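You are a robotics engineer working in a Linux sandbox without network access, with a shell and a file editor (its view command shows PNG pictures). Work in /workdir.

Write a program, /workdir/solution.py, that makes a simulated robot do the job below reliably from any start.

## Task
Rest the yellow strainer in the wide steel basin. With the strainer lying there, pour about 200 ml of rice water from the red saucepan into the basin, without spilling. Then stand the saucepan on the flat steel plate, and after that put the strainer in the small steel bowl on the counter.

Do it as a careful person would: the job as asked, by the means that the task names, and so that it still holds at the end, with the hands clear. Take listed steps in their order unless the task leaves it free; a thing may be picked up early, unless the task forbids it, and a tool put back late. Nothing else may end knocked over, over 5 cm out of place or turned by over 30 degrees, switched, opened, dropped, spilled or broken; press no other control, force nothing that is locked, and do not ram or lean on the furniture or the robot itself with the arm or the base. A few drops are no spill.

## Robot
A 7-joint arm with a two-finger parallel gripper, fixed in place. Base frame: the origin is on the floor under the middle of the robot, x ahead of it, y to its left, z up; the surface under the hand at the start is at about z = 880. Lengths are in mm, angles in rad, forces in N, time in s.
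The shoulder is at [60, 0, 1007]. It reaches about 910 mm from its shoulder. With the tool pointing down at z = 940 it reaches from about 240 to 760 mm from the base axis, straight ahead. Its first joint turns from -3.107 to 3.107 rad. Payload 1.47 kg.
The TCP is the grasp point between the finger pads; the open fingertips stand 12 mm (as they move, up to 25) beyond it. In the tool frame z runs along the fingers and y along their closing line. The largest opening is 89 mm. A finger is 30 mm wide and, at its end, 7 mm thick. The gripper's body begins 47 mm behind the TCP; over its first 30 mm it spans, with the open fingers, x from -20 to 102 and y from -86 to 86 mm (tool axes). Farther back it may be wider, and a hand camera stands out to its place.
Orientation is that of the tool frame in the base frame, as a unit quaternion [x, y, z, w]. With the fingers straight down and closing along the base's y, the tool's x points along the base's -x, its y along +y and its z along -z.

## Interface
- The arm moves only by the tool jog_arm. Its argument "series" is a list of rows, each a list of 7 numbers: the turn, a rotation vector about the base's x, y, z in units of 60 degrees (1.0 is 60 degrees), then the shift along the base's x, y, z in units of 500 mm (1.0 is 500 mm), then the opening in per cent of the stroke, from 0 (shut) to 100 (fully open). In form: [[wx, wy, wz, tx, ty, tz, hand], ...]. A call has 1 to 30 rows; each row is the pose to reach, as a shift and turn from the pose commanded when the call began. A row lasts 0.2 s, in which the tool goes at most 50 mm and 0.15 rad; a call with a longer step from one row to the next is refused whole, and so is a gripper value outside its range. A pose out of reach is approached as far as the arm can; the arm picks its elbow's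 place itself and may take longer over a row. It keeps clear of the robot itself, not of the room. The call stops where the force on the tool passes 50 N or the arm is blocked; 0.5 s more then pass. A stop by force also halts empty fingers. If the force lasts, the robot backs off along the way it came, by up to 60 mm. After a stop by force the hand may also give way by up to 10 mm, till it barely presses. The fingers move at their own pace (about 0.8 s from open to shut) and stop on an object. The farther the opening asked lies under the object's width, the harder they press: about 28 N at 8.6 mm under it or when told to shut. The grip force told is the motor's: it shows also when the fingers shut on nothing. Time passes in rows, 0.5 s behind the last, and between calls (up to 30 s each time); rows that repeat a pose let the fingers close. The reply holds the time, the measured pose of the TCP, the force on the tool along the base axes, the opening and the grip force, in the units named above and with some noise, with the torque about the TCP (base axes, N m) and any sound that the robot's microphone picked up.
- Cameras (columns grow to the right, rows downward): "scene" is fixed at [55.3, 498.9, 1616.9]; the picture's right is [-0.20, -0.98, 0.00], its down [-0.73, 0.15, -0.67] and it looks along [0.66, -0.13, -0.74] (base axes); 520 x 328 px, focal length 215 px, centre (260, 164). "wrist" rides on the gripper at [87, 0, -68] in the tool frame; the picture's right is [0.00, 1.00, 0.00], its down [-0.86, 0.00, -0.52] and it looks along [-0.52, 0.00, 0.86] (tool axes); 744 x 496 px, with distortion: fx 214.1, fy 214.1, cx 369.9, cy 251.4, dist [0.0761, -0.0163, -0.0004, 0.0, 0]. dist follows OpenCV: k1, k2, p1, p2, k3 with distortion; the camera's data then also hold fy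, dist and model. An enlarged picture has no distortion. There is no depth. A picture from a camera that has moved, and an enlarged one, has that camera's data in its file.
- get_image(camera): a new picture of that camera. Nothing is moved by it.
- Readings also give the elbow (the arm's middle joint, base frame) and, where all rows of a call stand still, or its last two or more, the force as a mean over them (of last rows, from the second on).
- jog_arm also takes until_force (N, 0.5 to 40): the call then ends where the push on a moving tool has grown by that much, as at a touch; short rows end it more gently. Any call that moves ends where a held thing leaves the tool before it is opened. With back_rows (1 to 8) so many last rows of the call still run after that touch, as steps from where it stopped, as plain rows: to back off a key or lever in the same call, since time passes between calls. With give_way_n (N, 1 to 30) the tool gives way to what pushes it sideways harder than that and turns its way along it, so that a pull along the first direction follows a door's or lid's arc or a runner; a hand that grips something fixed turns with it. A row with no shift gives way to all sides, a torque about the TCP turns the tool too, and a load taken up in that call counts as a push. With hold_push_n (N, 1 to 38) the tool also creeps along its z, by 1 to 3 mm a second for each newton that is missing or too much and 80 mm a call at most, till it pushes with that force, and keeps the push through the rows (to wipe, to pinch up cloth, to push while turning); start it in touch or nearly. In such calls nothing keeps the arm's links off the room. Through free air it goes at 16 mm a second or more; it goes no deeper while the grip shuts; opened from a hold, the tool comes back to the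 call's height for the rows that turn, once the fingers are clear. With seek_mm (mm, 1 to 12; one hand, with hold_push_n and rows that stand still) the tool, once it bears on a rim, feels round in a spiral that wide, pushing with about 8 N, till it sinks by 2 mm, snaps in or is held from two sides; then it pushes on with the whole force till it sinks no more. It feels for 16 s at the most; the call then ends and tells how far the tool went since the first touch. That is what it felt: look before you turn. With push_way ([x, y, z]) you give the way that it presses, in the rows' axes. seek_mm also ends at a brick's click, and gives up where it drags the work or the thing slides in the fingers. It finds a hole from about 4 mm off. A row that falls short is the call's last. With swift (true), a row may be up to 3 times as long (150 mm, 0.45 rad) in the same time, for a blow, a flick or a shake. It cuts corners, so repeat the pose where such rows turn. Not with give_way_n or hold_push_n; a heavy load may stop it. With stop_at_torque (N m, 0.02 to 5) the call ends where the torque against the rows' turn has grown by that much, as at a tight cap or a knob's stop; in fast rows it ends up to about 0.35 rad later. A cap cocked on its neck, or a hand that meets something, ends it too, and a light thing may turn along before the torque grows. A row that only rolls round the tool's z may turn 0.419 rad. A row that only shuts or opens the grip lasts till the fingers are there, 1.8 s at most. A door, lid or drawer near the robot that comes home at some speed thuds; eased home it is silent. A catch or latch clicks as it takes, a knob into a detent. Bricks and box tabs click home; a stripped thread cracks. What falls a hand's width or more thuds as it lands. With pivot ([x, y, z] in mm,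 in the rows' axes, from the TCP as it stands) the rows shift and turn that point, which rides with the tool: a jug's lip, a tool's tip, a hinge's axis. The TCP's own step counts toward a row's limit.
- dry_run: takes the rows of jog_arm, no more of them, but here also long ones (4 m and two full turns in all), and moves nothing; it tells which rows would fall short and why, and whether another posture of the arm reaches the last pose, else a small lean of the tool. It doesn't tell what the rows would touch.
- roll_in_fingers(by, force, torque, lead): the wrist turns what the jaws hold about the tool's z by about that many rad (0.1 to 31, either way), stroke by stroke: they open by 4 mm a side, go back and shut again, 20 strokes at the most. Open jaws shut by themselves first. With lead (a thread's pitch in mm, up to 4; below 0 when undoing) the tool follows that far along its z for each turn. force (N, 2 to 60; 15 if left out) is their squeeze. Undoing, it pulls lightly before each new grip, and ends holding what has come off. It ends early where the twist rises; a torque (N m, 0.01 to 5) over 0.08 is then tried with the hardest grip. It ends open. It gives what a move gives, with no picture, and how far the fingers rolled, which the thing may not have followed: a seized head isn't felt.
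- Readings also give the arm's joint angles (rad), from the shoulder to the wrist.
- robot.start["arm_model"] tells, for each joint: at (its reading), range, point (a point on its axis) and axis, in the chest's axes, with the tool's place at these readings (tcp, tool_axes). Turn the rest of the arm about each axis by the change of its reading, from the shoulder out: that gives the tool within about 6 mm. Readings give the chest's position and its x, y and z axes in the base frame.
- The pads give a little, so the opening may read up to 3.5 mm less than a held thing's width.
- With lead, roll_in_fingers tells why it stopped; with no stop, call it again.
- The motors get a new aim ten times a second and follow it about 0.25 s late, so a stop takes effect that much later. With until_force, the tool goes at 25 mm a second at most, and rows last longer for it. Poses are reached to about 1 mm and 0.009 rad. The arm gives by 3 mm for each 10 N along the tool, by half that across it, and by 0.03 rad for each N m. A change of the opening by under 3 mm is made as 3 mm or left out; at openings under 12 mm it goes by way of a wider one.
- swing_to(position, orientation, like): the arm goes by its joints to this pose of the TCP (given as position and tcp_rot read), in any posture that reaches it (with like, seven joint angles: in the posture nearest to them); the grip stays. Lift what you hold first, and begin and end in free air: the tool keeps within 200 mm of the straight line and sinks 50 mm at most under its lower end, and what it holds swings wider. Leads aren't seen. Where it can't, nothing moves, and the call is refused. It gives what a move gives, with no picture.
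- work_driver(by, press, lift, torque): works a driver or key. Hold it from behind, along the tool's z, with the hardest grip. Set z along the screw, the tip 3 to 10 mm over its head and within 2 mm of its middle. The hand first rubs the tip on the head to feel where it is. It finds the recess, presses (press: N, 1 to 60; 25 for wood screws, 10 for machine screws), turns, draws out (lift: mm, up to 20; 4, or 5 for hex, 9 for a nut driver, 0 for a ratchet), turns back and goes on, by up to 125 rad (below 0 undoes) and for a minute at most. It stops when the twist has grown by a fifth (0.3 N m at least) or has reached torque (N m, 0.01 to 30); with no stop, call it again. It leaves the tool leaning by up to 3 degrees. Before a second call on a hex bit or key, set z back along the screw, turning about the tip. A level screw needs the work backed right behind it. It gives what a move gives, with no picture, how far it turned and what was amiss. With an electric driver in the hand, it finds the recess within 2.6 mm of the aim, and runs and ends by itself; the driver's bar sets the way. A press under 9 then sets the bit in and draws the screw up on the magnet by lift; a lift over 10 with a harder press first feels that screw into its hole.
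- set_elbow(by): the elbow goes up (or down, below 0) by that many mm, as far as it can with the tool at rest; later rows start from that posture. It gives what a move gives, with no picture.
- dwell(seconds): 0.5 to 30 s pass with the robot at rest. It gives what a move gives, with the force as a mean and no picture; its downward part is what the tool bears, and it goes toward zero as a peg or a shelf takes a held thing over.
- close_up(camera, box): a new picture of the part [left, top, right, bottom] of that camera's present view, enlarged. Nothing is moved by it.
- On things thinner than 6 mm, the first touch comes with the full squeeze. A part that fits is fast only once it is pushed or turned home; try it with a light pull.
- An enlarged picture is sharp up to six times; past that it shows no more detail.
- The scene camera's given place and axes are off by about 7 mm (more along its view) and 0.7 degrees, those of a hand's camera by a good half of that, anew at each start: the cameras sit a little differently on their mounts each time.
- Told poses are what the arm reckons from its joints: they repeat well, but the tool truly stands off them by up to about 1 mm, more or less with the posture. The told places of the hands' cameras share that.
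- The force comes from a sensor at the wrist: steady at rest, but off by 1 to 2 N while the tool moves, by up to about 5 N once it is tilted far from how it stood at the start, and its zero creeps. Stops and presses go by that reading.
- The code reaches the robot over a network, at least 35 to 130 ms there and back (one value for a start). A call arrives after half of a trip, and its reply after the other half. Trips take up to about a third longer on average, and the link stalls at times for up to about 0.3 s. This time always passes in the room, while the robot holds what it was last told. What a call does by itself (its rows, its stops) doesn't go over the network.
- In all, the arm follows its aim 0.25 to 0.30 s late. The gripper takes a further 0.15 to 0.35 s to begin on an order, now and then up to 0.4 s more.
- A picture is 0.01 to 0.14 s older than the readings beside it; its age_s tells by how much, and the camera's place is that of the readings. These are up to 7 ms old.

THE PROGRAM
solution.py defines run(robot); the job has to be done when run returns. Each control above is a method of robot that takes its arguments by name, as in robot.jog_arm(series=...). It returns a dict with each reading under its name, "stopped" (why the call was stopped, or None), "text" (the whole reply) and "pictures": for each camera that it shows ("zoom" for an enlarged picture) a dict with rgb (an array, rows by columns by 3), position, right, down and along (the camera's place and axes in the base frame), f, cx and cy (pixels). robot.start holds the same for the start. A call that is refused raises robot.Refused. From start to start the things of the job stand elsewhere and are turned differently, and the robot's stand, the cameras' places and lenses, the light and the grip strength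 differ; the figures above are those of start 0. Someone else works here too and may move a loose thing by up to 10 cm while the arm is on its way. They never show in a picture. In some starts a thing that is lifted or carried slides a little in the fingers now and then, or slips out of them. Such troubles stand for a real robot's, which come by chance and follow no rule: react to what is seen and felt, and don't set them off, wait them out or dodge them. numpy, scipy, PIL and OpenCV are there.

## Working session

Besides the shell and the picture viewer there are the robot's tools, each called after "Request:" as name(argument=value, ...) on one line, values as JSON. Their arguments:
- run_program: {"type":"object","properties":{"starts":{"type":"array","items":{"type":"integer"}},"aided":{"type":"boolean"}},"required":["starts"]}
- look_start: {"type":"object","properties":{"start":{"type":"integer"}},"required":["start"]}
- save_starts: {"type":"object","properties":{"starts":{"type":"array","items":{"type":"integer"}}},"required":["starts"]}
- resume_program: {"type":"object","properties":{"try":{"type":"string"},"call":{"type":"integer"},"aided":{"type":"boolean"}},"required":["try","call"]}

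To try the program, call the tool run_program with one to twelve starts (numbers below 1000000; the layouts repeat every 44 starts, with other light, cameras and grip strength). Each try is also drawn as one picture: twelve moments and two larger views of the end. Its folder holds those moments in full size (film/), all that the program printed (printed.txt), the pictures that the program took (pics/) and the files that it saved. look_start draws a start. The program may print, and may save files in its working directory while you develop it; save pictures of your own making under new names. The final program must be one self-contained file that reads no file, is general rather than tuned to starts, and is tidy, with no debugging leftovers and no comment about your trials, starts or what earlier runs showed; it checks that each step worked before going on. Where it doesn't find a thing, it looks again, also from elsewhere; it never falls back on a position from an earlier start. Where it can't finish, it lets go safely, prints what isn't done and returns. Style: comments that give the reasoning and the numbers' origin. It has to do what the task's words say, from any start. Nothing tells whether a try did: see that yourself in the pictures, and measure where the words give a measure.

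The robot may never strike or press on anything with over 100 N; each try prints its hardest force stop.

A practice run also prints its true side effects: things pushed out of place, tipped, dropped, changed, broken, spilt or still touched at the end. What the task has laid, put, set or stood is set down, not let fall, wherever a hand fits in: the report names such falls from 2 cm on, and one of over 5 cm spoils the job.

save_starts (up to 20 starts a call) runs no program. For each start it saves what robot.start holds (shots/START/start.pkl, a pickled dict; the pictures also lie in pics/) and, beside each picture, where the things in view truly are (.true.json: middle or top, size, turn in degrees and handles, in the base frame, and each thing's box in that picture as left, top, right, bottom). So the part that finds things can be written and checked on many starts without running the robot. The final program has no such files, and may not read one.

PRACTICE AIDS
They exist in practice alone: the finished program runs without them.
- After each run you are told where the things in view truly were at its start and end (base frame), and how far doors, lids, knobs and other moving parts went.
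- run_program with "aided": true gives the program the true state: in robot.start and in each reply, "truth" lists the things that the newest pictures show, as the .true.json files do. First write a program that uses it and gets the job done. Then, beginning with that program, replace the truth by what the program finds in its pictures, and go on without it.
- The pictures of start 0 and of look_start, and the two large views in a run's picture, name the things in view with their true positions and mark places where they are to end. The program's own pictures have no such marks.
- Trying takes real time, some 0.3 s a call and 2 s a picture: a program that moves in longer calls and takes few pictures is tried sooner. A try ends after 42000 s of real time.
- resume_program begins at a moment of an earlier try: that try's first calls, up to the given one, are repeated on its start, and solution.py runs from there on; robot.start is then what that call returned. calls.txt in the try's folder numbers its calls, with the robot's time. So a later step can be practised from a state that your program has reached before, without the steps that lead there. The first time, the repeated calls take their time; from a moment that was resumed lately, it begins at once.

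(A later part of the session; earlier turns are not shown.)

```bash
cd /workdir; cat src/65_eyes.py src/30_arm.py dev/hook.py dev/lg.py dev/replay.py
```

```text
# ---------------------------------------------------------------- keeping track of the things

class Worker:
    """The arm, its hand camera, and what is known of the things."""

    def __init__(self, robot):
        self.robot = robot
        self.arm = Arm(robot)
        self.planner = Planner(self.arm)
        self.frames = {}             # where each thing stands that is not in the hand
        self.held = None             # the thing in the hand, and
        self.grasp = None            # the tool's pose in that thing's frame
        self.released = None         # the thing that was last set down
        self.level = PAN.height / 2  # of the water in the pan, as last gauged
        self.margin = MARGIN
        self.first_places = {}       # where the vessels stood at the start
        self.camera_error = np.zeros(6)
        self.first_picture, self.first_pose = robot.start["pictures"]["wrist"], self.arm.pose
        self.mount = apply(np.linalg.inv(self.first_pose), self.first_picture["position"])
        along = np.asarray(self.first_picture["along"]) @ self.first_pose[:3, :3]
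        self.nadir = np.arctan2(-along[0], along[2])     # the lean that points the camera down

    def place(self, thing):
        return self.frames[thing][:2, 3]

    def distance(self, thing, other):
        return np.linalg.norm(self.place(thing) - self.place(other))

    def room(self, *without):
        return Room({thing: frame for thing, frame in self.frames.items() if thing not in without}, self.margin)

    def body(self, thing, grasp):
        """Points of the hand and of the thing in it, if any, in the tool frame."""
        if thing is None:
            return hand_body(self.arm.opening)
        return np.concatenate([hand_body(OPENING[thing]), apply(np.linalg.inv(grasp), BODIES[thing])])

    def go(self, tools, costs=0.0, without=()):
        """Take the hand to the best of a station's choices, and return that choice."""
        body = self.body(self.held, self.grasp)
        costs = costs + self.planner.rate(tools, body, self.room(*without))
        return tools[self.planner.go(tools, costs, body, self.room(), GENTLE if self.held is PAN else BRISK)]

    # ---- pictures

    def view_of(self, picture, tool):
        view = View(picture)
        view.correct(self.camera_error)
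        view.hide_hand(tool, self.arm.width)
        return view

    def hide_held(self, view, tool):
        if self.held:
            frame, points = tool @ np.linalg.inv(self.grasp), BODIES[self.held]
            handle = points[:, 0] > self.held.radius - 1
            view.hide(apply(frame, points[~handle][::3]), 5)
            view.hide(apply(frame, points[handle]), 5)
        return view

    def picture(self):
        """A new view from the hand, and the tool's pose for it."""
        if self.held and self.arm.width < GRIPPED[self.held] / 4:
            raise Trouble(f"the {self.held.name} slipped out")
        tool = self.arm.measured()
        return self.view_of(self.robot.get_image(camera="wrist")["pictures"]["wrist"], tool), tool

    def follow_pan(self, view, tool, slosh):
        """Note how the pan hangs in the fingers; returns its water level, or None if it isn't made out."""
        found = find_pan_in_hand(view, tool @ np.linalg.inv(self.grasp), self.grasp, self.level, slosh)
        if found:
            self.grasp = np.linalg.inv(found[0]) @ tool
        return found and found[1]

    def glance(self):
        """A new picture of the room. It also shows how the held thing sits in the fingers."""
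        view, tool = self.picture()
        if self.held is PAN:
            self.follow_pan(view, tool, slosh=0.15)
        elif self.held is STRAINER:
            believed = tool @ np.linalg.inv(self.grasp)
            seen = find_strainer_in_hand(view, believed, self.grasp)
            if seen is not None and displacement(STRAINER, believed, seen) > 10:     # the fit's own error
                self.grasp = np.linalg.inv(seen) @ tool
        return self.hide_held(view, tool)

    def camera_above(self, azimuth, radius, z, lean):
        """The tool pose that puts the camera there, leaning outward by that much."""
        T = turn(azimuth * Z) @ turn(-lean * Y) @ DOWN
        T[:3, 3] = [SHOULDER[0] + radius * np.cos(azimuth), SHOULDER[1] + radius * np.sin(azimuth), z]
        return T @ shift(-self.mount)

    # ---- finding the things

    def unfold(self):
        """Swing from wherever the arm is into the elbow-up posture, high over the counter."""
        azimuth = polar(self.arm.pose[:3, 3])[0]
        for radius, z in ((450, 1400), (400, 1350), (500, 1320), (380, 1450)):
            if self.arm.swing(self.camera_above(azimuth, radius, z, self.nadir)):
                return
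        raise Trouble("the arm finds no way into its working posture")

    def survey(self):
        """Find the five things from high up. The first time, calibrate the camera on their rims."""
        self.unfold()
        self.released, views = None, []
        # Four views take in all that the arm can reach; a second round looks from elsewhere.
        for azimuths, radius in (((-0.8, -0.15, 0.5, 1.15), 450), ((-1.1, -0.45, 0.2, 0.85, 1.5), 560)):
            for azimuth in azimuths[::1 if polar(self.arm.pose[:3, 3])[0] < 0.2 else -1]:
                self.arm.follow([arc(self.arm.pose, self.camera_above(azimuth, radius, 1420, self.nadir))])
                views.append(self.glance())
            places = find_vessels(views)
            found = {vessel: standing(xy) for vessel, xy in places.items()}
            found[STRAINER] = find_strainer_anywhere(views, places)
            # Later on things may hide each other; those keep the place where they were last seen.
            frames = {**self.frames, **{thing: frame for thing, frame in found.items() if frame is not None}}
            missing = [thing.name for thing in BODIES if thing not in frames]
            if not missing:
                self.frames = frames
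                if not self.first_places:
                    self.first_places = places
                    views.append(self.view_of(self.first_picture, self.first_pose))
                    self.camera_error = mounting_error(views, places)
                return
        raise Trouble("these are not to be seen: " + ", ".join(missing))

    def viewpoints(self, xy):
        """Tool poses from which to look at a place, and how poor each one's view is."""
        azimuth, radius = polar(xy)
        sideways = np.array([0, -90, 90, -180, 180]) / radius
        if self.held is PAN:                             # it stays level, so only the twist is free
            options = np.stack(np.meshgrid(
                azimuth + sideways, radius - np.array([-30, 50, 130, 210, 290]),
                TRAVEL + self.grasp[2, 3] + np.array([10, 70]), np.arange(-5, 6) * 0.5,
                *to_arm_terms(self.grasp)[4:]), -1).reshape(-1, 6)
            tools = from_arm_terms(options[options[:, 1] > 280])
        else:
            tools = np.array([self.camera_above(azimuth + aside, near, 1280,
                                                self.nadir - 0.2 + np.arctan2(radius - near, 340))
                              for aside in sideways
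                              for near in np.clip(radius - np.array([30, -60, 120]), 380, 680)])
        # Any picture serves as a template for what the hand and its load hide.
        template = self.hide_held(self.view_of(self.first_picture, self.first_pose), self.first_pose)
        rings = np.concatenate([circle(60, n=12), circle(110, n=24), circle(170, n=12)])
        rings += np.r_[xy, COUNTER + 50]
        seen = template.sample(apply(self.first_pose @ np.linalg.inv(tools), rings))[0]
        rays = rings - apply(tools, self.mount[None])
        steep = rays[..., 2] ** 2 / (rays ** 2).sum(-1)
        twisting = np.abs(to_arm_terms(tools)[:, 3] - to_arm_terms(self.arm.pose)[3])
        return tools, 10 * (1 - (seen * steep).mean(1)) + 0.2 * twisting

    def recognise(self, view, thing):
        """The frame of a thing that is within MOVED of where it was, or None."""
        near = self.place(thing)
        if thing is STRAINER:
            return self.recognise_strainer(view, near)
        others = {other: self.place(other) for other in self.frames
                  if other not in (thing, STRAINER) and self.distance(thing, other) > 60}
        foot = FLOOR if thing is PAN and self.distance(PAN, PLATE) < 60 else 0.0
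        found = find_rim(view, thing._replace(height=thing.height + foot), near, MOVED, others)
        if not found:
            return None
        heading = heading_of(self.frames[thing])
        if thing is PAN and not (self.released is PAN and np.linalg.norm(found[0] - near) < 12):
            heading = find_handle(view, found[0], foot)
        return None if heading is None else standing(found[0], heading, COUNTER + foot)

    def recognise_strainer(self, view, near):
        """It lies in a vessel or stands on the counter; where its cup is tells which."""
        vessels = [vessel for vessel in self.frames if vessel is not STRAINER]
        for vessel in sorted(vessels, key=lambda vessel: self.distance(STRAINER, vessel)):
            if self.distance(STRAINER, vessel) < MOVED + vessel.radius:
                frame = self.recognise(view, vessel)
                if frame is not None:
                    self.frames[vessel] = frame
                    frame = find_strainer_in(view, vessel, self.place(vessel))
                if frame is not None:
                    return frame
        frame = find_strainer_on_counter(view, near - MOVED - 200, near + MOVED + 200)
        if frame is not None and all(np.linalg.norm(frame[:2, 3] - self.place(vessel)) > vessel.radius
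                                     for vessel in vessels):
            return frame
        return None

    def locate(self, thing):
        """Look at a thing from close by, and again from elsewhere till it is found."""
        tools, costs = self.viewpoints(self.place(thing))
        for _ in range(4):
            pose = self.go(tools[:, None], costs)[0]
            frame = self.recognise(self.glance(), thing)
            if frame is not None:
                self.frames[thing] = frame
                return
            costs = costs + 5 * (np.linalg.norm(tools[:, :3, 3] - pose[:3, 3], axis=1) < 80)
        raise Trouble(f"the {thing.name} is not to be seen")

    def moved_from_afar(self, vessel):
        """How far the fixed camera sees a vessel from its place; its first picture tells its error."""
        misses = []
        for reply, place in ((self.robot.start, self.first_places[vessel]),
                             (self.robot.get_image(camera="scene"), self.place(vessel))):
            spots, scores = rim_scores([View(reply["pictures"]["scene"])], vessel, place - MOVED, place + MOVED)
            misses.append(spots.reshape(-1, 2)[scores.argmax()] - place)
        return np.linalg.norm(misses[1] - misses[0])

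    def still_there(self, thing):
        view, frame = self.glance(), self.frames[thing]
        if thing is PAN:
            found = find_pan_in_hand(view, frame, shift([PAN_PINCH[0], 0, PAN_PINCH[1]]), self.level, 0.05)
            return found and displacement(PAN, frame, found[0]) < 12
        shows = is_at(view, thing, frame)
        return self.moved_from_afar(thing) < 15 if shows is None else shows

    def approach(self, thing, station, content=None):
        """Find a thing, or its content and so both, and go to its station; returns the tool poses there.

        A last glance tells whether the thing was moved meanwhile, or the load has slid.
        """
        doubted = None
        self.locate(content or thing)
        for _ in range(TRIES):
            tools, grasp = self.go(*station()), self.grasp
            # Found in the same place by a second look, it is only hard to see from the station.
            confirmed = doubted is not None and displacement(thing, doubted, self.frames[thing]) < 6
            if not self.still_there(thing) and not confirmed:
                doubted = self.frames[thing]
                self.locate(content or thing)
            elif not self.held:
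                return tools
            elif displacement(self.held, np.linalg.inv(grasp), np.linalg.inv(self.grasp)) < 10:
                return tools @ np.linalg.inv(grasp) @ self.grasp
        raise Trouble(f"things won't keep still by the {thing.name}")
# ---------------------------------------------------------------- moving

class Arm:
    """Moves the tool along ways of absolute poses and checks that it got there."""

    def __init__(self, robot):
        self.robot = robot
        self.kinematics = Kinematics(robot.start)
        self.reply = robot.start
        self.pose = self.measured()             # the commanded pose, which rows refer to
        self.opening = STROKE

    def measured(self):
        T = shift(self.reply["position"])
        T[:3, :3] = Rotation.from_quat(self.reply["tcp_rot"]).as_matrix()
        return T

    @property
    def joints(self):
        return np.array(self.reply["joint angles"])

    @property
    def width(self):
        return self.reply["grip_width"]

    def rows(self, poses):
        turns = Rotation.from_matrix(poses[:, :3, :3] @ self.pose[:3, :3].T).as_rotvec() / (np.pi / 3)
        shifts = (poses[:, :3, 3] - self.pose[:3, 3]) / 500
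        return np.c_[turns, shifts, np.full(len(poses), 100 * self.opening / STROKE)].tolist()

    def jog(self, poses, **options):
        """One call. Returns None if it ran through, else why it did not."""
        try:
            self.reply = self.robot.jog_arm(series=self.rows(poses), **options)
        except self.robot.Refused as refusal:
            raise Trouble(f"a move was refused ({refusal})")
        reached = self.measured()
        # The full pan bends the arm by about half of these limits.
        short = (np.linalg.norm(reached[:3, 3] - poses[-1, :3, 3]) > 6
                 or angle_between(reached, poses[-1]) > 0.07)
        why = self.reply["stopped"] or ("fell short" if short else None)
        self.pose = reached if why else poses[-1].copy()
        return why

    def run(self, poses):
        """One row for each pose, in as many calls as that takes."""
        for i in range(0, len(poses), 30):
            why = self.jog(poses[i:i + 30])
            if why:
                raise Trouble(f"a move ended early ({why})")

    def follow(self, ways, pace=BRISK):
        """Run the ways, each call speeding up and slowing down smoothly."""
        for way in ways:
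            # A cosine ramp's fastest row is pi/2 times the mean; a call has 30 rows.
            rows = int(np.ceil(steps_needed(way, *pace) * np.pi / 2))
            calls = int(np.ceil(rows / 30))
            ramp = (1 - np.cos(np.linspace(0, np.pi, int(np.ceil(rows / calls)) + 1)[1:])) / 2
            for i in range(calls):
                self.run(way((i + ramp) / calls))

    def move(self, goal, pace=BRISK):
        self.follow([line(self.pose, goal)], pace)

    def feel(self, goal, force, mm=2.0):
        """Creep toward the goal in rows of that many mm; True if a touch ended it."""
        way = line(self.pose, goal)
        poses = way(np.linspace(0, 1, steps_needed(way, mm, 0.05) + 1)[1:])
        for i in range(0, len(poses), 30):
            why = self.jog(poses[i:i + 30], until_force=force)
            if why == "fell short":
                raise Trouble("a place is out of reach")
            if why:
                return True
        return False

    def grip(self, opening):
        self.opening = opening
        self.jog(self.pose[None])

    def rest(self, seconds):
        self.reply = self.robot.dwell(seconds=seconds)

    def slack_along(self, poses, load=None):
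        return self.kinematics.slack(self.kinematics.trace(self.joints, poses), poses, load).min()

    def robot_agrees(self, poses):
        """The robot's own check of a way, which knows its true shape and the camera's pole."""
        keep = np.unique(np.linspace(0, len(poses) - 1, 30).round().astype(int))
        try:
            return "would fall short" not in self.robot.dry_run(series=self.rows(poses[keep]))
        except self.robot.Refused:
            return True                          # too long to be checked in one piece

    def swing(self, goal):
        """Go to the goal by the joints, into the elbow-up posture."""
        try:
            self.reply = self.robot.swing_to(
                position=goal[:3, 3].tolist(),
                orientation=Rotation.from_matrix(goal[:3, :3]).as_quat().tolist(),
                like=self.kinematics.natural(goal[None])[0].tolist())
        except self.robot.Refused:
            return False
        self.pose = self.measured()
        return not self.reply["stopped"]


# ---- dev hook
import pickle, inspect, traceback, time
np.set_printoptions(precision=2,suppress=True,linewidth=170)
LOG=[]; TRUTH={}
class Spy:
    def __init__(s,r): s._r=r; s.start=r.start; s.Refused=r.Refused; s.clock=0; s.note(r.start); s.last={k:r.start[k] for k in('clock','position','tcp_rot','grip_width','ft_force','joint angles')}
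    def note(s,o):
        for t in o.get('truth') or []: TRUTH[t['name']]=t
        s.clock=o.get('clock',s.clock)
    def __getattr__(s,n):
        f=getattr(s._r,n)
        def g(**k):
            o=f(**k)
            st=[x.function for x in inspect.stack(0)[1:9] if x.function not in('g','run','<module>','<lambda>','w')]
            if n=='dry_run':
                if 'would fall short' in o: print('  DRY',str(o['would fall short'])[:120])
                return o
            s.note(o)
            e={q:o.get(q) for q in('clock','position','tcp_rot','grip_width','grasp_force','ft_force','mean force','moment','joint angles','stopped','truth')}; e['call']=n; s.last={**getattr(s,'last',{}),**{k:v for k,v in e.items() if v is not None and k in('clock','position','tcp_rot','grip_width','ft_force','joint angles')}}; e.update(s.last); e['stack']=st
            if o.get('pictures'):
                p=dict(list(o['pictures'].values())[0]); p['rgb']=cv2.imencode('.png',p['rgb'])[1]; e['pic']=p
                e['job']=dict(frames={k.name:v.copy() for k,v in JOB.frames.items()},held=JOB.held and JOB.held.name,grasp=JOB.grasp,err=JOB.camera_error,level=JOB.level); e['camera']=k.get('camera')
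            LOG.append(e)
            if o.get('stopped') and 'set_down' not in st: print('  STOP',st[:4],o['stopped'][:90])
            if 'sound' in o['text'].lower() or 'heard' in o['text'].lower(): print('  SOUND',st[:4],[l for l in o['text'].split('\n') if 'sound' in l.lower() or 'heard' in l.lower()])
            return o
        return g
def tp(name):
    t=TRUTH.get(name)
    if not t: return None
    y=np.radians(t['yaw']); off={'saucepan':76,'strainer':43}.get(name,0)
    return np.array(t['centre'][:2])-off*np.array([np.cos(y),np.sin(y)]),y
def spy(cls,name,fn):
    f=getattr(cls,name)
    def w(s,*a,**k):
        r=f(s,*a,**k); fn(s,r,*a,**k); return r
    setattr(cls,name,w)
def _loc(j,r,thing,*a,**k):
    F=j.frames[thing]; t=tp(thing.name)
    bad=t is not None and np.linalg.norm(F[:2,3]-t[0])>5
    if VERB or bad: print(f'{j.robot.clock:5.0f} loc {thing.name[-6:]} {F[:3,3].round()} h{np.degrees(heading_of(F)):.0f} t{np.degrees(tilt_of(F)):.0f}', '' if t is None else f"err {np.linalg.norm(F[:2,3]-t[0]):.0f} {np.degrees(wrap(heading_of(F)-t[1])) if thing in(PAN,STRAINER) else 0:.0f} t{TRUTH[thing.name].get('tilt')}")
def _take(j,r,thing,*a,**k):
    g=j.grasp; t=to_arm_terms(g)
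    NOTE.append(f'{j.robot.clock:.0f}:{thing.name[:3]} phi{np.degrees(np.arctan2(g[1,3],g[0,3])):.0f} r{np.hypot(*g[:2,3]):.0f} tw{np.degrees(heading_of(g)):.0f} lean{np.degrees(t[5]):.0f} w{j.arm.width}')
VERB=0; NOTE=[]
_gl=Worker.glance
def _g(s):
    g=s.grasp; r=_gl(s)
    if g is not s.grasp:
        d=g@np.linalg.inv(s.grasp); m=displacement(s.held,np.eye(4),d)
        if m>10: NOTE.append(f'{s.robot.clock:.0f}:slid {m:.0f}mm {np.degrees(tilt_of(d)):.0f}deg')
    return r
Worker.glance=_g
spy(Job,'locate',_loc); spy(Job,'take',_take)
spy(Job,'still_there',lambda j,r,t: r or NOTE.append(f'{j.robot.clock:.0f}:gone {t.name[-5:]}'))
spy(Job,'moved_from_afar',lambda j,r,t: NOTE.append(f'afar{r:.0f}'))
def _ga(j,r):
    LOG[-1]['tag']='check'; NOTE.append(f"L{j.level:.1f}={r:.0f}ml {-j.arm.reply['mean force'][2]:.2f}N")
spy(Job,'gauge',_ga)
def _tilt(j,r,frames,a,b,rate,**k):
    if rate!=2: return
    NOTE.append(f'tip{np.degrees(b):.1f}'); u=View(j.robot.start['pictures']['scene']).project(np.r_[j.place(BASIN),960])
    try: j.robot.close_up(camera='scene',box=[max(0,int(u[0]-48)),max(0,int(u[1]-30)),min(519,int(u[0]+48)),min(327,int(u[1]+30))]); LOG[-1]['tag']='stream'
    except j.robot.Refused: pass
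spy(Job,'tilt',_tilt)
def _ti(s,*a): NOTE.append(f'{JOB.robot.clock:.0f}:TROUBLE {a[0][:70]}'); Exception.__init__(s,*a)
Trouble.__init__=_ti
_init=Job.__init__
def _i(s,r):
    global JOB; JOB=s; _init(s,r)
Job.__init__=_i
_run=run
def run(robot):
    r=Spy(robot)
    try: _run(r)
    except Exception: print(traceback.format_exc()[-700:])
    finally: print(*NOTE,f'end {r.clock:.0f}',sep=' | '); pickle.dump(LOG,open('log.pkl','wb'))
exec(open('/workdir/dev/ev.py').read())
from view import tile
def log(run):
    L=pickle.load(open(glob.glob(f'/workdir/runs/{run}*/log.pkl')[0],'rb'))
    for a,b in zip(L,L[1:]):
        for k in('clock','position','tcp_rot','grip_width','ft_force'):
            if b[k] is None: b[k]=a[k]
    return L
def pose(e):
    T=shift(e['position']); T[:3,:3]=Rotation.from_quat(e['tcp_rot']).as_matrix(); return T
def rgb(e): return cv2.imdecode(e['pic']['rgb'],1)
def view(e,hide=True):
    v=View({**e['pic'],'rgb':rgb(e)}); v.correct(e['job']['err'])
    if hide: v.hide_hand(pose(e),e['grip_width'])
    return v
def pics(L): return [e for e in L if 'pic' in e]
def truth(e): return {t['name']:t for t in e['truth'] or []}
def draw(im,v,P,col=(0,0,255)):
    for u in v.project(P).reshape(-1,2): cv2.circle(im,(int(round(u[0]*16)),int(round(u[1]*16))),16,col,-1,cv2.LINE_AA,4)
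def bgr(e): return rgb(e)[...,::-1].copy()
if __name__=='__main__' and len(sys.argv)>1 and sys.argv[0].endswith('lg.py'):
    L=log(sys.argv[1]); a,b=(int(x) for x in sys.argv[2:4]) if len(sys.argv)>3 else (0,9999); n=-1
    for i,e in enumerate(L):
        n+='pic' in e
        if a<=e['clock']<=b: print(i,f"{e['clock']:.0f}",e['call'][:3],n if 'pic' in e else '',[s for s in e['stack'] if s not in('jog','follow')][:2],np.round(e['position']).astype(int),e['grip_width'],e.get('mean force') or e['ft_force'],(e['stopped'] or '')[:30])
exec(open('/workdir/dev/off.py').read()); exec(open('/workdir/dev/lg.py').read().split("from view import tile")[1].split("if __name__")[0])
from view import tile
N={t.name:t for t in BODIES}
def job_at(e,n=0):
    j=Job(Fake(n)); j.frames={N[k]:v.copy() for k,v in e['job']['frames'].items()}; j.held=N.get(e['job']['held']); j.grasp=e['job']['grasp']; j.camera_error=e['job']['err']
    j.arm.reply=e; j.arm.pose=pose(e); j.robot.get_image=lambda camera:{'pictures':{camera:{**e['pic'],'rgb':rgb(e)}}}; j.level=e['job'].get('level',36)
    return j
```

```bash
cd /workdir; cat src/45_things.py; ls runs/024_start5 runs/024_start5/film; cat runs/024_start5/printed.txt
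```

```text
# ---------------------------------------------------------------- the strainer and the pan

def strainer_outline():
    """Points and outward normals of the strainer's flat top.

    Its frame sits in the middle of the cup's mouth, x along the handle.
    """
    cup = circle(1.0, n=48)
    cup = cup[np.abs(cup[:, 1]) > 0.5]                   # handle and loop cover the rest
    end = circle(1.0, n=14)
    tip, loop = end[end[:, 0] > 0.3], end[end[:, 0] < -0.3]
    points = [STRAINER.radius * cup, 13 * tip + (STRAINER_TIP - 13) * X, 13 * loop - 53 * X]
    normals = [cup, tip, loop]
    for side in (1, -1):
        along = np.linspace(58, 138, 14)
        points.append(np.c_[along, side * np.interp(along, *HANDLE_HALF_WIDTH), 0 * along])
        normals.append(np.tile(side * Y, (14, 1)))
    return np.concatenate(points), np.concatenate(normals)


def strainer_frames(xy, headings, z, tilts):
    """Strainer frames with the handle raised by the tilts; the arguments broadcast."""
    x, y, headings, z, tilts = np.broadcast_arrays(xy[..., 0], xy[..., 1], headings, z, tilts)
    T = np.tile(np.eye(4), (x.size, 1, 1))
    T[:, :3, :3] = Rotation.from_euler("ZY", np.c_[headings.ravel(), -tilts.ravel()]).as_matrix()
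    T[:, :3, 3] = np.c_[x.ravel(), y.ravel(), z.ravel()]
    return T


def resting_in(vessel, centre, xy, headings):
    """Frames of the strainer lying in a vessel.

    Its cup is on the floor and its handle on the rim, unless the loop reaches the rim
    too: then it hangs level.
    """
    offset = xy - centre
    along = offset[..., 0] * np.cos(headings) + offset[..., 1] * np.sin(headings)
    half_chord = np.sqrt(np.maximum((vessel.radius - 3) ** 2 - (offset ** 2).sum(-1) + along ** 2, 0))
    rim, tilts = vessel.height + HANDLE_THICKNESS, 0.2
    for _ in range(8):
        mouth = FLOOR + STRAINER.height * np.cos(tilts) + CUP_FOOT * np.sin(tilts)
        tilts = np.arctan2(np.maximum(rim - mouth, 0), np.maximum(half_chord - along, 45))
    hangs = (half_chord + along < LOOP_TIP - 2) & (rim > mouth)
    return strainer_frames(xy, headings, COUNTER + np.where(hangs, rim, mouth), np.where(hangs, 0, tilts))


def strainer_scores(view, frames):
    """How well each frame puts yellow inside the outline and none outside; 1 is perfect."""
    points, normals = strainer_outline()
    yellow = cv2.GaussianBlur(np.clip((view.yellow - 0.08) / 0.16, 0, 1), (0, 0), 1.0)
    gap = np.clip(np.linalg.norm(frames[0, :3, 3] - view.position) / 80, 1.5, 4)     # about 3 pixels
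    inside, seen = view.sample(apply(frames, points - gap * normals), yellow)
    outside, seen_too = view.sample(apply(frames, points + 1.5 * gap * normals), yellow)
    seen &= seen_too
    return ((inside - outside) * seen).sum(1) / (seen.sum(1) + 6)


def fit_strainer(view, frames, freedom):
    """The best of these frames, refined on the outline; None if the outline isn't there.

    freedom: how far the refining may shift (mm) and turn (rad) it, in its own axes.
    """
    frame = frames[strainer_scores(view, frames).argmax()]
    points, normals = strainer_outline()
    yellow = np.maximum(view.yellow, 0) * (view.rgb[..., 1] + 40)    # linear, so blur shifts no edge
    freedom, moved = np.r_[freedom, 0.5], np.zeros(7)                # the last: glare widens it
    for reach in (9, 5, 3, 3):
        offsets, falls = find_edges(view, yellow, apply(frame, points), normals @ frame[:3, :3].T, reach)
        good = falls > 0.2
        if good.sum() < 16:
            return None
        # A point that moves shows where its ray from the camera meets the top's plane.
        rays = points - apply(np.linalg.inv(frame), view.position)
        effect = normals - Z * ((normals * rays).sum(1) / rays[:, 2])[:, None]
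        A = np.c_[effect, np.cross(points, effect), np.ones(len(points))][good]
        total, inliers = robust_fit(A, offsets[good] + A[:, :6] @ moved[:6], 0.9, 2.0 / freedom ** 2)
        frame = frame @ shift((total - moved)[:3]) @ turn((total - moved)[3:6])
        moved = total
    in_sight = view.sample(apply(frame, points))[0].sum()
    return frame if inliers.sum() >= max(16, 0.5 * in_sight) else None


def spread(centre, reach, step, turns=48):
    """Places round a centre, and headings, shaped to broadcast against each other."""
    places = grid(centre - reach, centre + reach + 1, 0.0, step)[..., :2].reshape(-1, 1, 2)
    return places, np.arange(turns) * 2 * np.pi / turns


def find_strainer_on_counter(view, low, high):
    """The strainer's frame where it stands on the counter between low and high, or None."""
    plane = grid(low, high, COUNTER + STRAINER.height, 3.0)
    yellow, red, seen = view.sample(plane, view.yellow, view.red)
    blobs = ((yellow > 0.15) & (red < 0.08) & seen).astype(np.uint8)
    _, _, stats, middles = cv2.connectedComponentsWithStats(blobs)
    for i in 1 + np.argsort(-stats[1:, cv2.CC_STAT_AREA])[:3]:
        if stats[i, cv2.CC_STAT_AREA] * 9 < 2500:        # the whole top has about 7000 mm2
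            break
        places, headings = spread(np.add(low, 3.0 * middles[i]), 48, 6.0)
        frame = fit_strainer(view, strainer_frames(places, headings, COUNTER + STRAINER.height, 0.0),
                             [20, 20, 1.5, 0.015, 0.015, 0.3])
        if frame is not None:
            return frame
    return None


def find_strainer_in(view, vessel, centre):
    places, headings = spread(centre, vessel.radius - 45, 5.0)
    return fit_strainer(view, resting_in(vessel, centre, places, headings), [20, 20, 3, 0.05, 0.04, 0.3])


def find_strainer_anywhere(views, places):
    """The strainer's frame, on the counter or else in one of the vessels at these places, or None."""
    frames = chain((find_strainer_on_counter(view, MAP_LOW, MAP_HIGH) for view in views[::-1]),
                   (find_strainer_in(view, *place) for view in views for place in places.items()))
    return next((frame for frame in frames if frame is not None), None)


def find_handle(view, centre, foot):
    """The heading of the handle of the pan that stands there, or None unless one stands out."""
    frames = strainer_frames(centre, np.radians(np.arange(360)), COUNTER + foot, 0.0)
    light = cv2.medianBlur(view.light, 3)
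    blue = cv2.medianBlur(np.log((view.rgb[..., 2] + 12) / (view.rgb[..., 0] + 12)), 3)

    def strips(radii, half, gap):
        """Light and blueness on the handle and on either side, for each heading and radius."""
        heights = np.interp(radii, *HANDLE_RISE)
        lanes = np.array([-gap - 3, -gap, -half, 0, half, gap, gap + 3])
        points = np.stack(np.broadcast_arrays(radii[:, None], lanes, heights[:, None]), -1)
        values = view.sample(apply(frames, points.reshape(-1, 3)), light, blue)
        lights, blues, seen = (v.reshape(360, len(radii), 7) for v in values)
        return [[v[..., 2:5].mean(-1) - v[..., side].mean(-1) for side in (np.s_[:2], np.s_[5:])]
                for v in (lights, blues)], lights[..., 2:5].mean(-1), seen.all(-1)

    # The steel bracket is lighter than both its sides; the grip is dark and bluish.
    (steps, _), _, seen = strips(np.arange(84.0, 93, 2), 5, 14)
    bracket = (np.clip(np.minimum(*steps), 0, 1) * seen).mean(1)
    (steps, tints), level, seen = strips(np.arange(102.0, 222, 4), 6, 16)
    marks = np.clip(np.minimum(*tints) / 0.08, -0.5, 1) + np.clip(np.minimum(*np.abs(steps)) / 0.3, 0, 1)
    scores = bracket + (marks * seen * (level < np.log(170))).mean(1)
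    best = scores.argmax()
    away = np.abs(wrap(np.radians(np.arange(360) - best))) > 0.3
    return np.radians(best) if scores[best] > max(0.6, 1.4 * scores[away].max()) else None


def nudged(frame, pivot, spans, counts):
    """Frames on a grid of shifts along and turns about the pivot frame's x, y and z."""
    axes = [np.linspace(low, high, n) for (low, high), n in zip(spans, counts)]
    moves = np.stack(np.meshgrid(*axes), -1).reshape(-1, 6)
    T = np.tile(np.eye(4), (len(moves), 1, 1))
    T[:, :3, :3], T[:, :3, 3] = Rotation.from_rotvec(moves[:, 3:]).as_matrix(), moves[:, :3]
    return frame @ pivot @ T @ np.linalg.inv(pivot)


def pan_circles(level, up):
    """The pan's lip, its foot, the shoulder inside the lip and the water's edge, in its own frame.

    level is the water's height over the foot, on the pan's axis; up is square to its surface.
    """
    normals = circle(1.0, n=120)
    shore = PAN_BORE, level - PAN_BORE * (normals @ up)[:, None] / up[2]
    return np.stack([radius * normals + z * Z for radius, z in (PAN_LIP, PAN_FOOT, PAN_SHOULDER, shore)])


def fit_pan(view, images, frame, pinch, level, slosh, start):
    """Fit the held pan to the edges of its four circles: the share that fits, its frame, the level.

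    The unknowns, which begin at start, are a shift and a turn at the pinch, the level's change,
    and the slope of the water, which may be about as large as slosh.
    """
    def placed(unknowns):
        moved = frame @ pinch @ shift(unknowns[:3]) @ turn(unknowns[3:6]) @ np.linalg.inv(pinch)
        return moved, pan_circles(level + unknowns[6], moved[2, :3] + [*unknowns[7:], 0])

    def passing(points, z):
        """How far from the pan's axis the lines of sight to these points pass that height."""
        return np.linalg.norm((points + (eye - points) * (z - points[:, 2:]) / (eye[2] - points[:, 2:]))[:, :2], axis=1)

    normals, unknowns = circle(1.0, n=120), np.array(start, float)
    # The water's two edges are so strong that they are found from far off; the others join later.
    for reach, scale, faint in ((25, 3, False), (15, 2, False), (8, 1, True), (5, 0.6, True), *[(3, 0.4, True)] * 2):
        moved, circles = placed(unknowns)
        eye, points = apply(np.linalg.inv(moved), view.position), apply(moved, circles)
        lip, foot, shoulder, shore = circles
        shows = view.sample(points)[0] & [
            np.full(len(lip), faint),
            faint & (normals @ eye > PAN.radius) & (passing(foot, PAN.height) > PAN.radius + 2),
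            passing(shoulder, level) < PAN_BORE - 10,
            (passing(shore, PAN_SHOULDER[1]) < PAN_BORE) & (shore[:, 2] > FLOOR + 5)]
        across = across_sight(eye, circles, normals) @ moved[:3, :3].T
        offsets, falls = np.swapaxes([find_edges(view, *edge, reach) for edge in zip(images, points, across)], 0, 1)
        good = shows & (falls > [[0.04], [0.04], [0.25], [0.25]])
        A = np.stack([((apply(*placed(unknowns + step)) - points) * across).sum(-1)[good] / 1e-3
                      for step in 1e-3 * np.eye(9)], 1)
        # The wall stays between the pads: it can slide down, swing and droop, but little else.
        freedom = np.array([2, 2, 20, 0.2, 0.2, 0.08, 30 if faint else 5, slosh, slosh])
        unknowns, inliers = robust_fit(A, offsets[good] + A @ unknowns, scale, (4 * scale / freedom) ** 2)
    return inliers.sum() / max(shows.sum(), 60), placed(unknowns)[0], level + unknowns[6]


def find_pan_in_hand(view, frame, grasp, level, slosh):
    """The pan's frame in the fingers and its water level, or None.

    The pan is greener inside than what lies behind it, red outside, and the water is light.
    """
    red, green = cv2.GaussianBlur(view.red, (0, 0), 1.0), view.rgb[..., 1].copy()
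    images = 100 - 200 * np.minimum(red, 0.1), 100 + 100 * red, green, green
    pinch = shift(grasp[:3, 3]) @ turn(np.arctan2(grasp[1, 3], grasp[0, 3]) * Z)
    slides = [(0, 0, 0)] + [(-down, swing, -down / 150) for down in (10, 22) for swing in (0, 0.14, -0.14)]
    fits = []
    for slide in slides:
        fits.append(fit_pan(view, images, frame, pinch, level, slosh, [0, 0, *slide, 0, 0, 0, 0]))
        if fits[-1][0] > 0.7:
            break
    share, *found = max(fits, key=lambda fit: fit[0])
    return found if share > 0.45 else None


def find_strainer_in_hand(view, frame, grasp):
    """The strainer's frame in the fingers: it can slide, and swing about the closing line.

    It may be seen edge-on between the fingers, so its whole shadow is matched, not its outline.
    """
    parts = [np.r_[circle(STRAINER.radius, 0, 24), circle(CUP_FOOT, -STRAINER.height, 12)]]
    parts += [np.array([(x, side * half, z) for x, half in ends for side in (1, -1)
                        for z in (0, -HANDLE_THICKNESS)]) for ends in STRAINER_PIECES]
    cuts = np.cumsum([len(part) for part in parts])[:-1]
    votes = (np.clip((view.yellow - 0.2) / 0.06, -1, 1) * view.free)[::2, ::2].copy()

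    def scores_of(frames):
        """The share of the picture's yellow that each frame covers, less what else it covers."""
        scores = []
        for pixels in (4 * view.project(apply(frames, np.concatenate(parts)))).astype(np.int32):
            shadow = np.zeros(votes.shape, np.uint8)
            for part in np.split(pixels, cuts):
                cv2.fillConvexPoly(shadow, cv2.convexHull(part), 1, shift=3)
            scores.append(cv2.mean(votes, shadow)[0] * cv2.countNonZero(shadow))
        return np.array(scores) / (votes[votes > 0].sum() + 1)

    best, pinch = frame, shift(grasp[0, 3] * X)
    for slide, swing, counts in ((12, (-1.4, 0.4), (5, 31)), (6, (-0.09, 0.09), (7, 13))):
        frames = nudged(best, pinch, [(-slide, slide), *[(0, 0)] * 3, swing, (0, 0)],
                        [counts[0], 1, 1, 1, counts[1], 1])
        # Between the fingers many frames look alike; the least change wins then.
        scores = scores_of(frames) - [displacement(STRAINER, frame, F) / 400 for F in frames]
        best = frames[scores.argmax()]
    return best if scores.max() > max(0.3, scores_of(frame[None])[0] + 0.03) else None


def is_at(view, thing, frame):
    """Whether the strainer or a steel vessel shows within 3 mm of this frame.

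    None if too little of a vessel's place is in sight to tell.
    """
    frames = nudged(frame, np.eye(4), [(-3, 3)] * 2 + [(0, 0)] * 4, [5, 5, 1, 1, 1, 1])
    if thing is STRAINER:
        return strainer_scores(view, frames).max() > 0.45
    normals = circle(1.0, n=120)
    inside, seen = view.sample(apply(frames, (thing.radius - 2) * normals + thing.height * Z), view.light)
    outside, seen_too = view.sample(apply(frames, (thing.radius + 2) * normals + thing.height * Z), view.light)
    seen &= seen_too
    if seen.sum(1).min() < 12:
        return None
    return ((np.tanh((inside - outside) / 0.3) * seen).sum(1) / seen.sum(1)).max() > 0.45
runs/024_start5:
calls.txt
film
film.png
log.pkl
pics
printed.txt
solution.py

runs/024_start5/film:
00_0s.png
01_20s.png
02_40s.png
03_61s.png
04_81s.png
05_103s.png
06_131s.png
07_156s.png
08_181s.png
09_199s.png
10_237s.png
11_276s.png
While letting go, there is no clear way within reach.
  STOP ['jog', 'feel', 'lower', 'let_go'] stopped in row 12: the force on the tool changed by as much as was asked; the commanded po
Stopped because there is no clear way within reach. Not done: pour the rice water; stand the saucepan on the plate; put the strainer in the bowl.
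43:str phi0 r135 tw180 lean-35 w25.2 | 93:slid 17mm 8deg | 93:sau phi-115 r71 tw161 lean-39 w8.3 | 106:slid 10mm 6deg | 111:slid 11mm 2deg | 135:TROUBLE the saucepan slid toward the fingertips | 159:slid 26mm 5deg | 159:sau phi-115 r72 tw154 lean-39 w7.6 | 172:slid 38mm 9deg | 179:slid 10mm 2deg | 181:slid 29mm 7deg | afar6 | 183:slid 12mm 5deg | afar6 | afar6 | L34.7=0ml 8.02N | tip41.4 | L31.1=56ml 7.00N | tip46.0 | L28.6=95ml 6.68N | tip46.0 | L28.3=100ml 5.85N | 257:TROUBLE only 100 ml are poured | 259:TROUBLE there is no clear way within reach | 260:sau phi-115 r71 tw158 lean-36 w7.6 | 260:TROUBLE there is no clear way within reach | 263:TROUBLE there is no clear way within reach | 264:TROUBLE there is no clear way within reach | end 276
```

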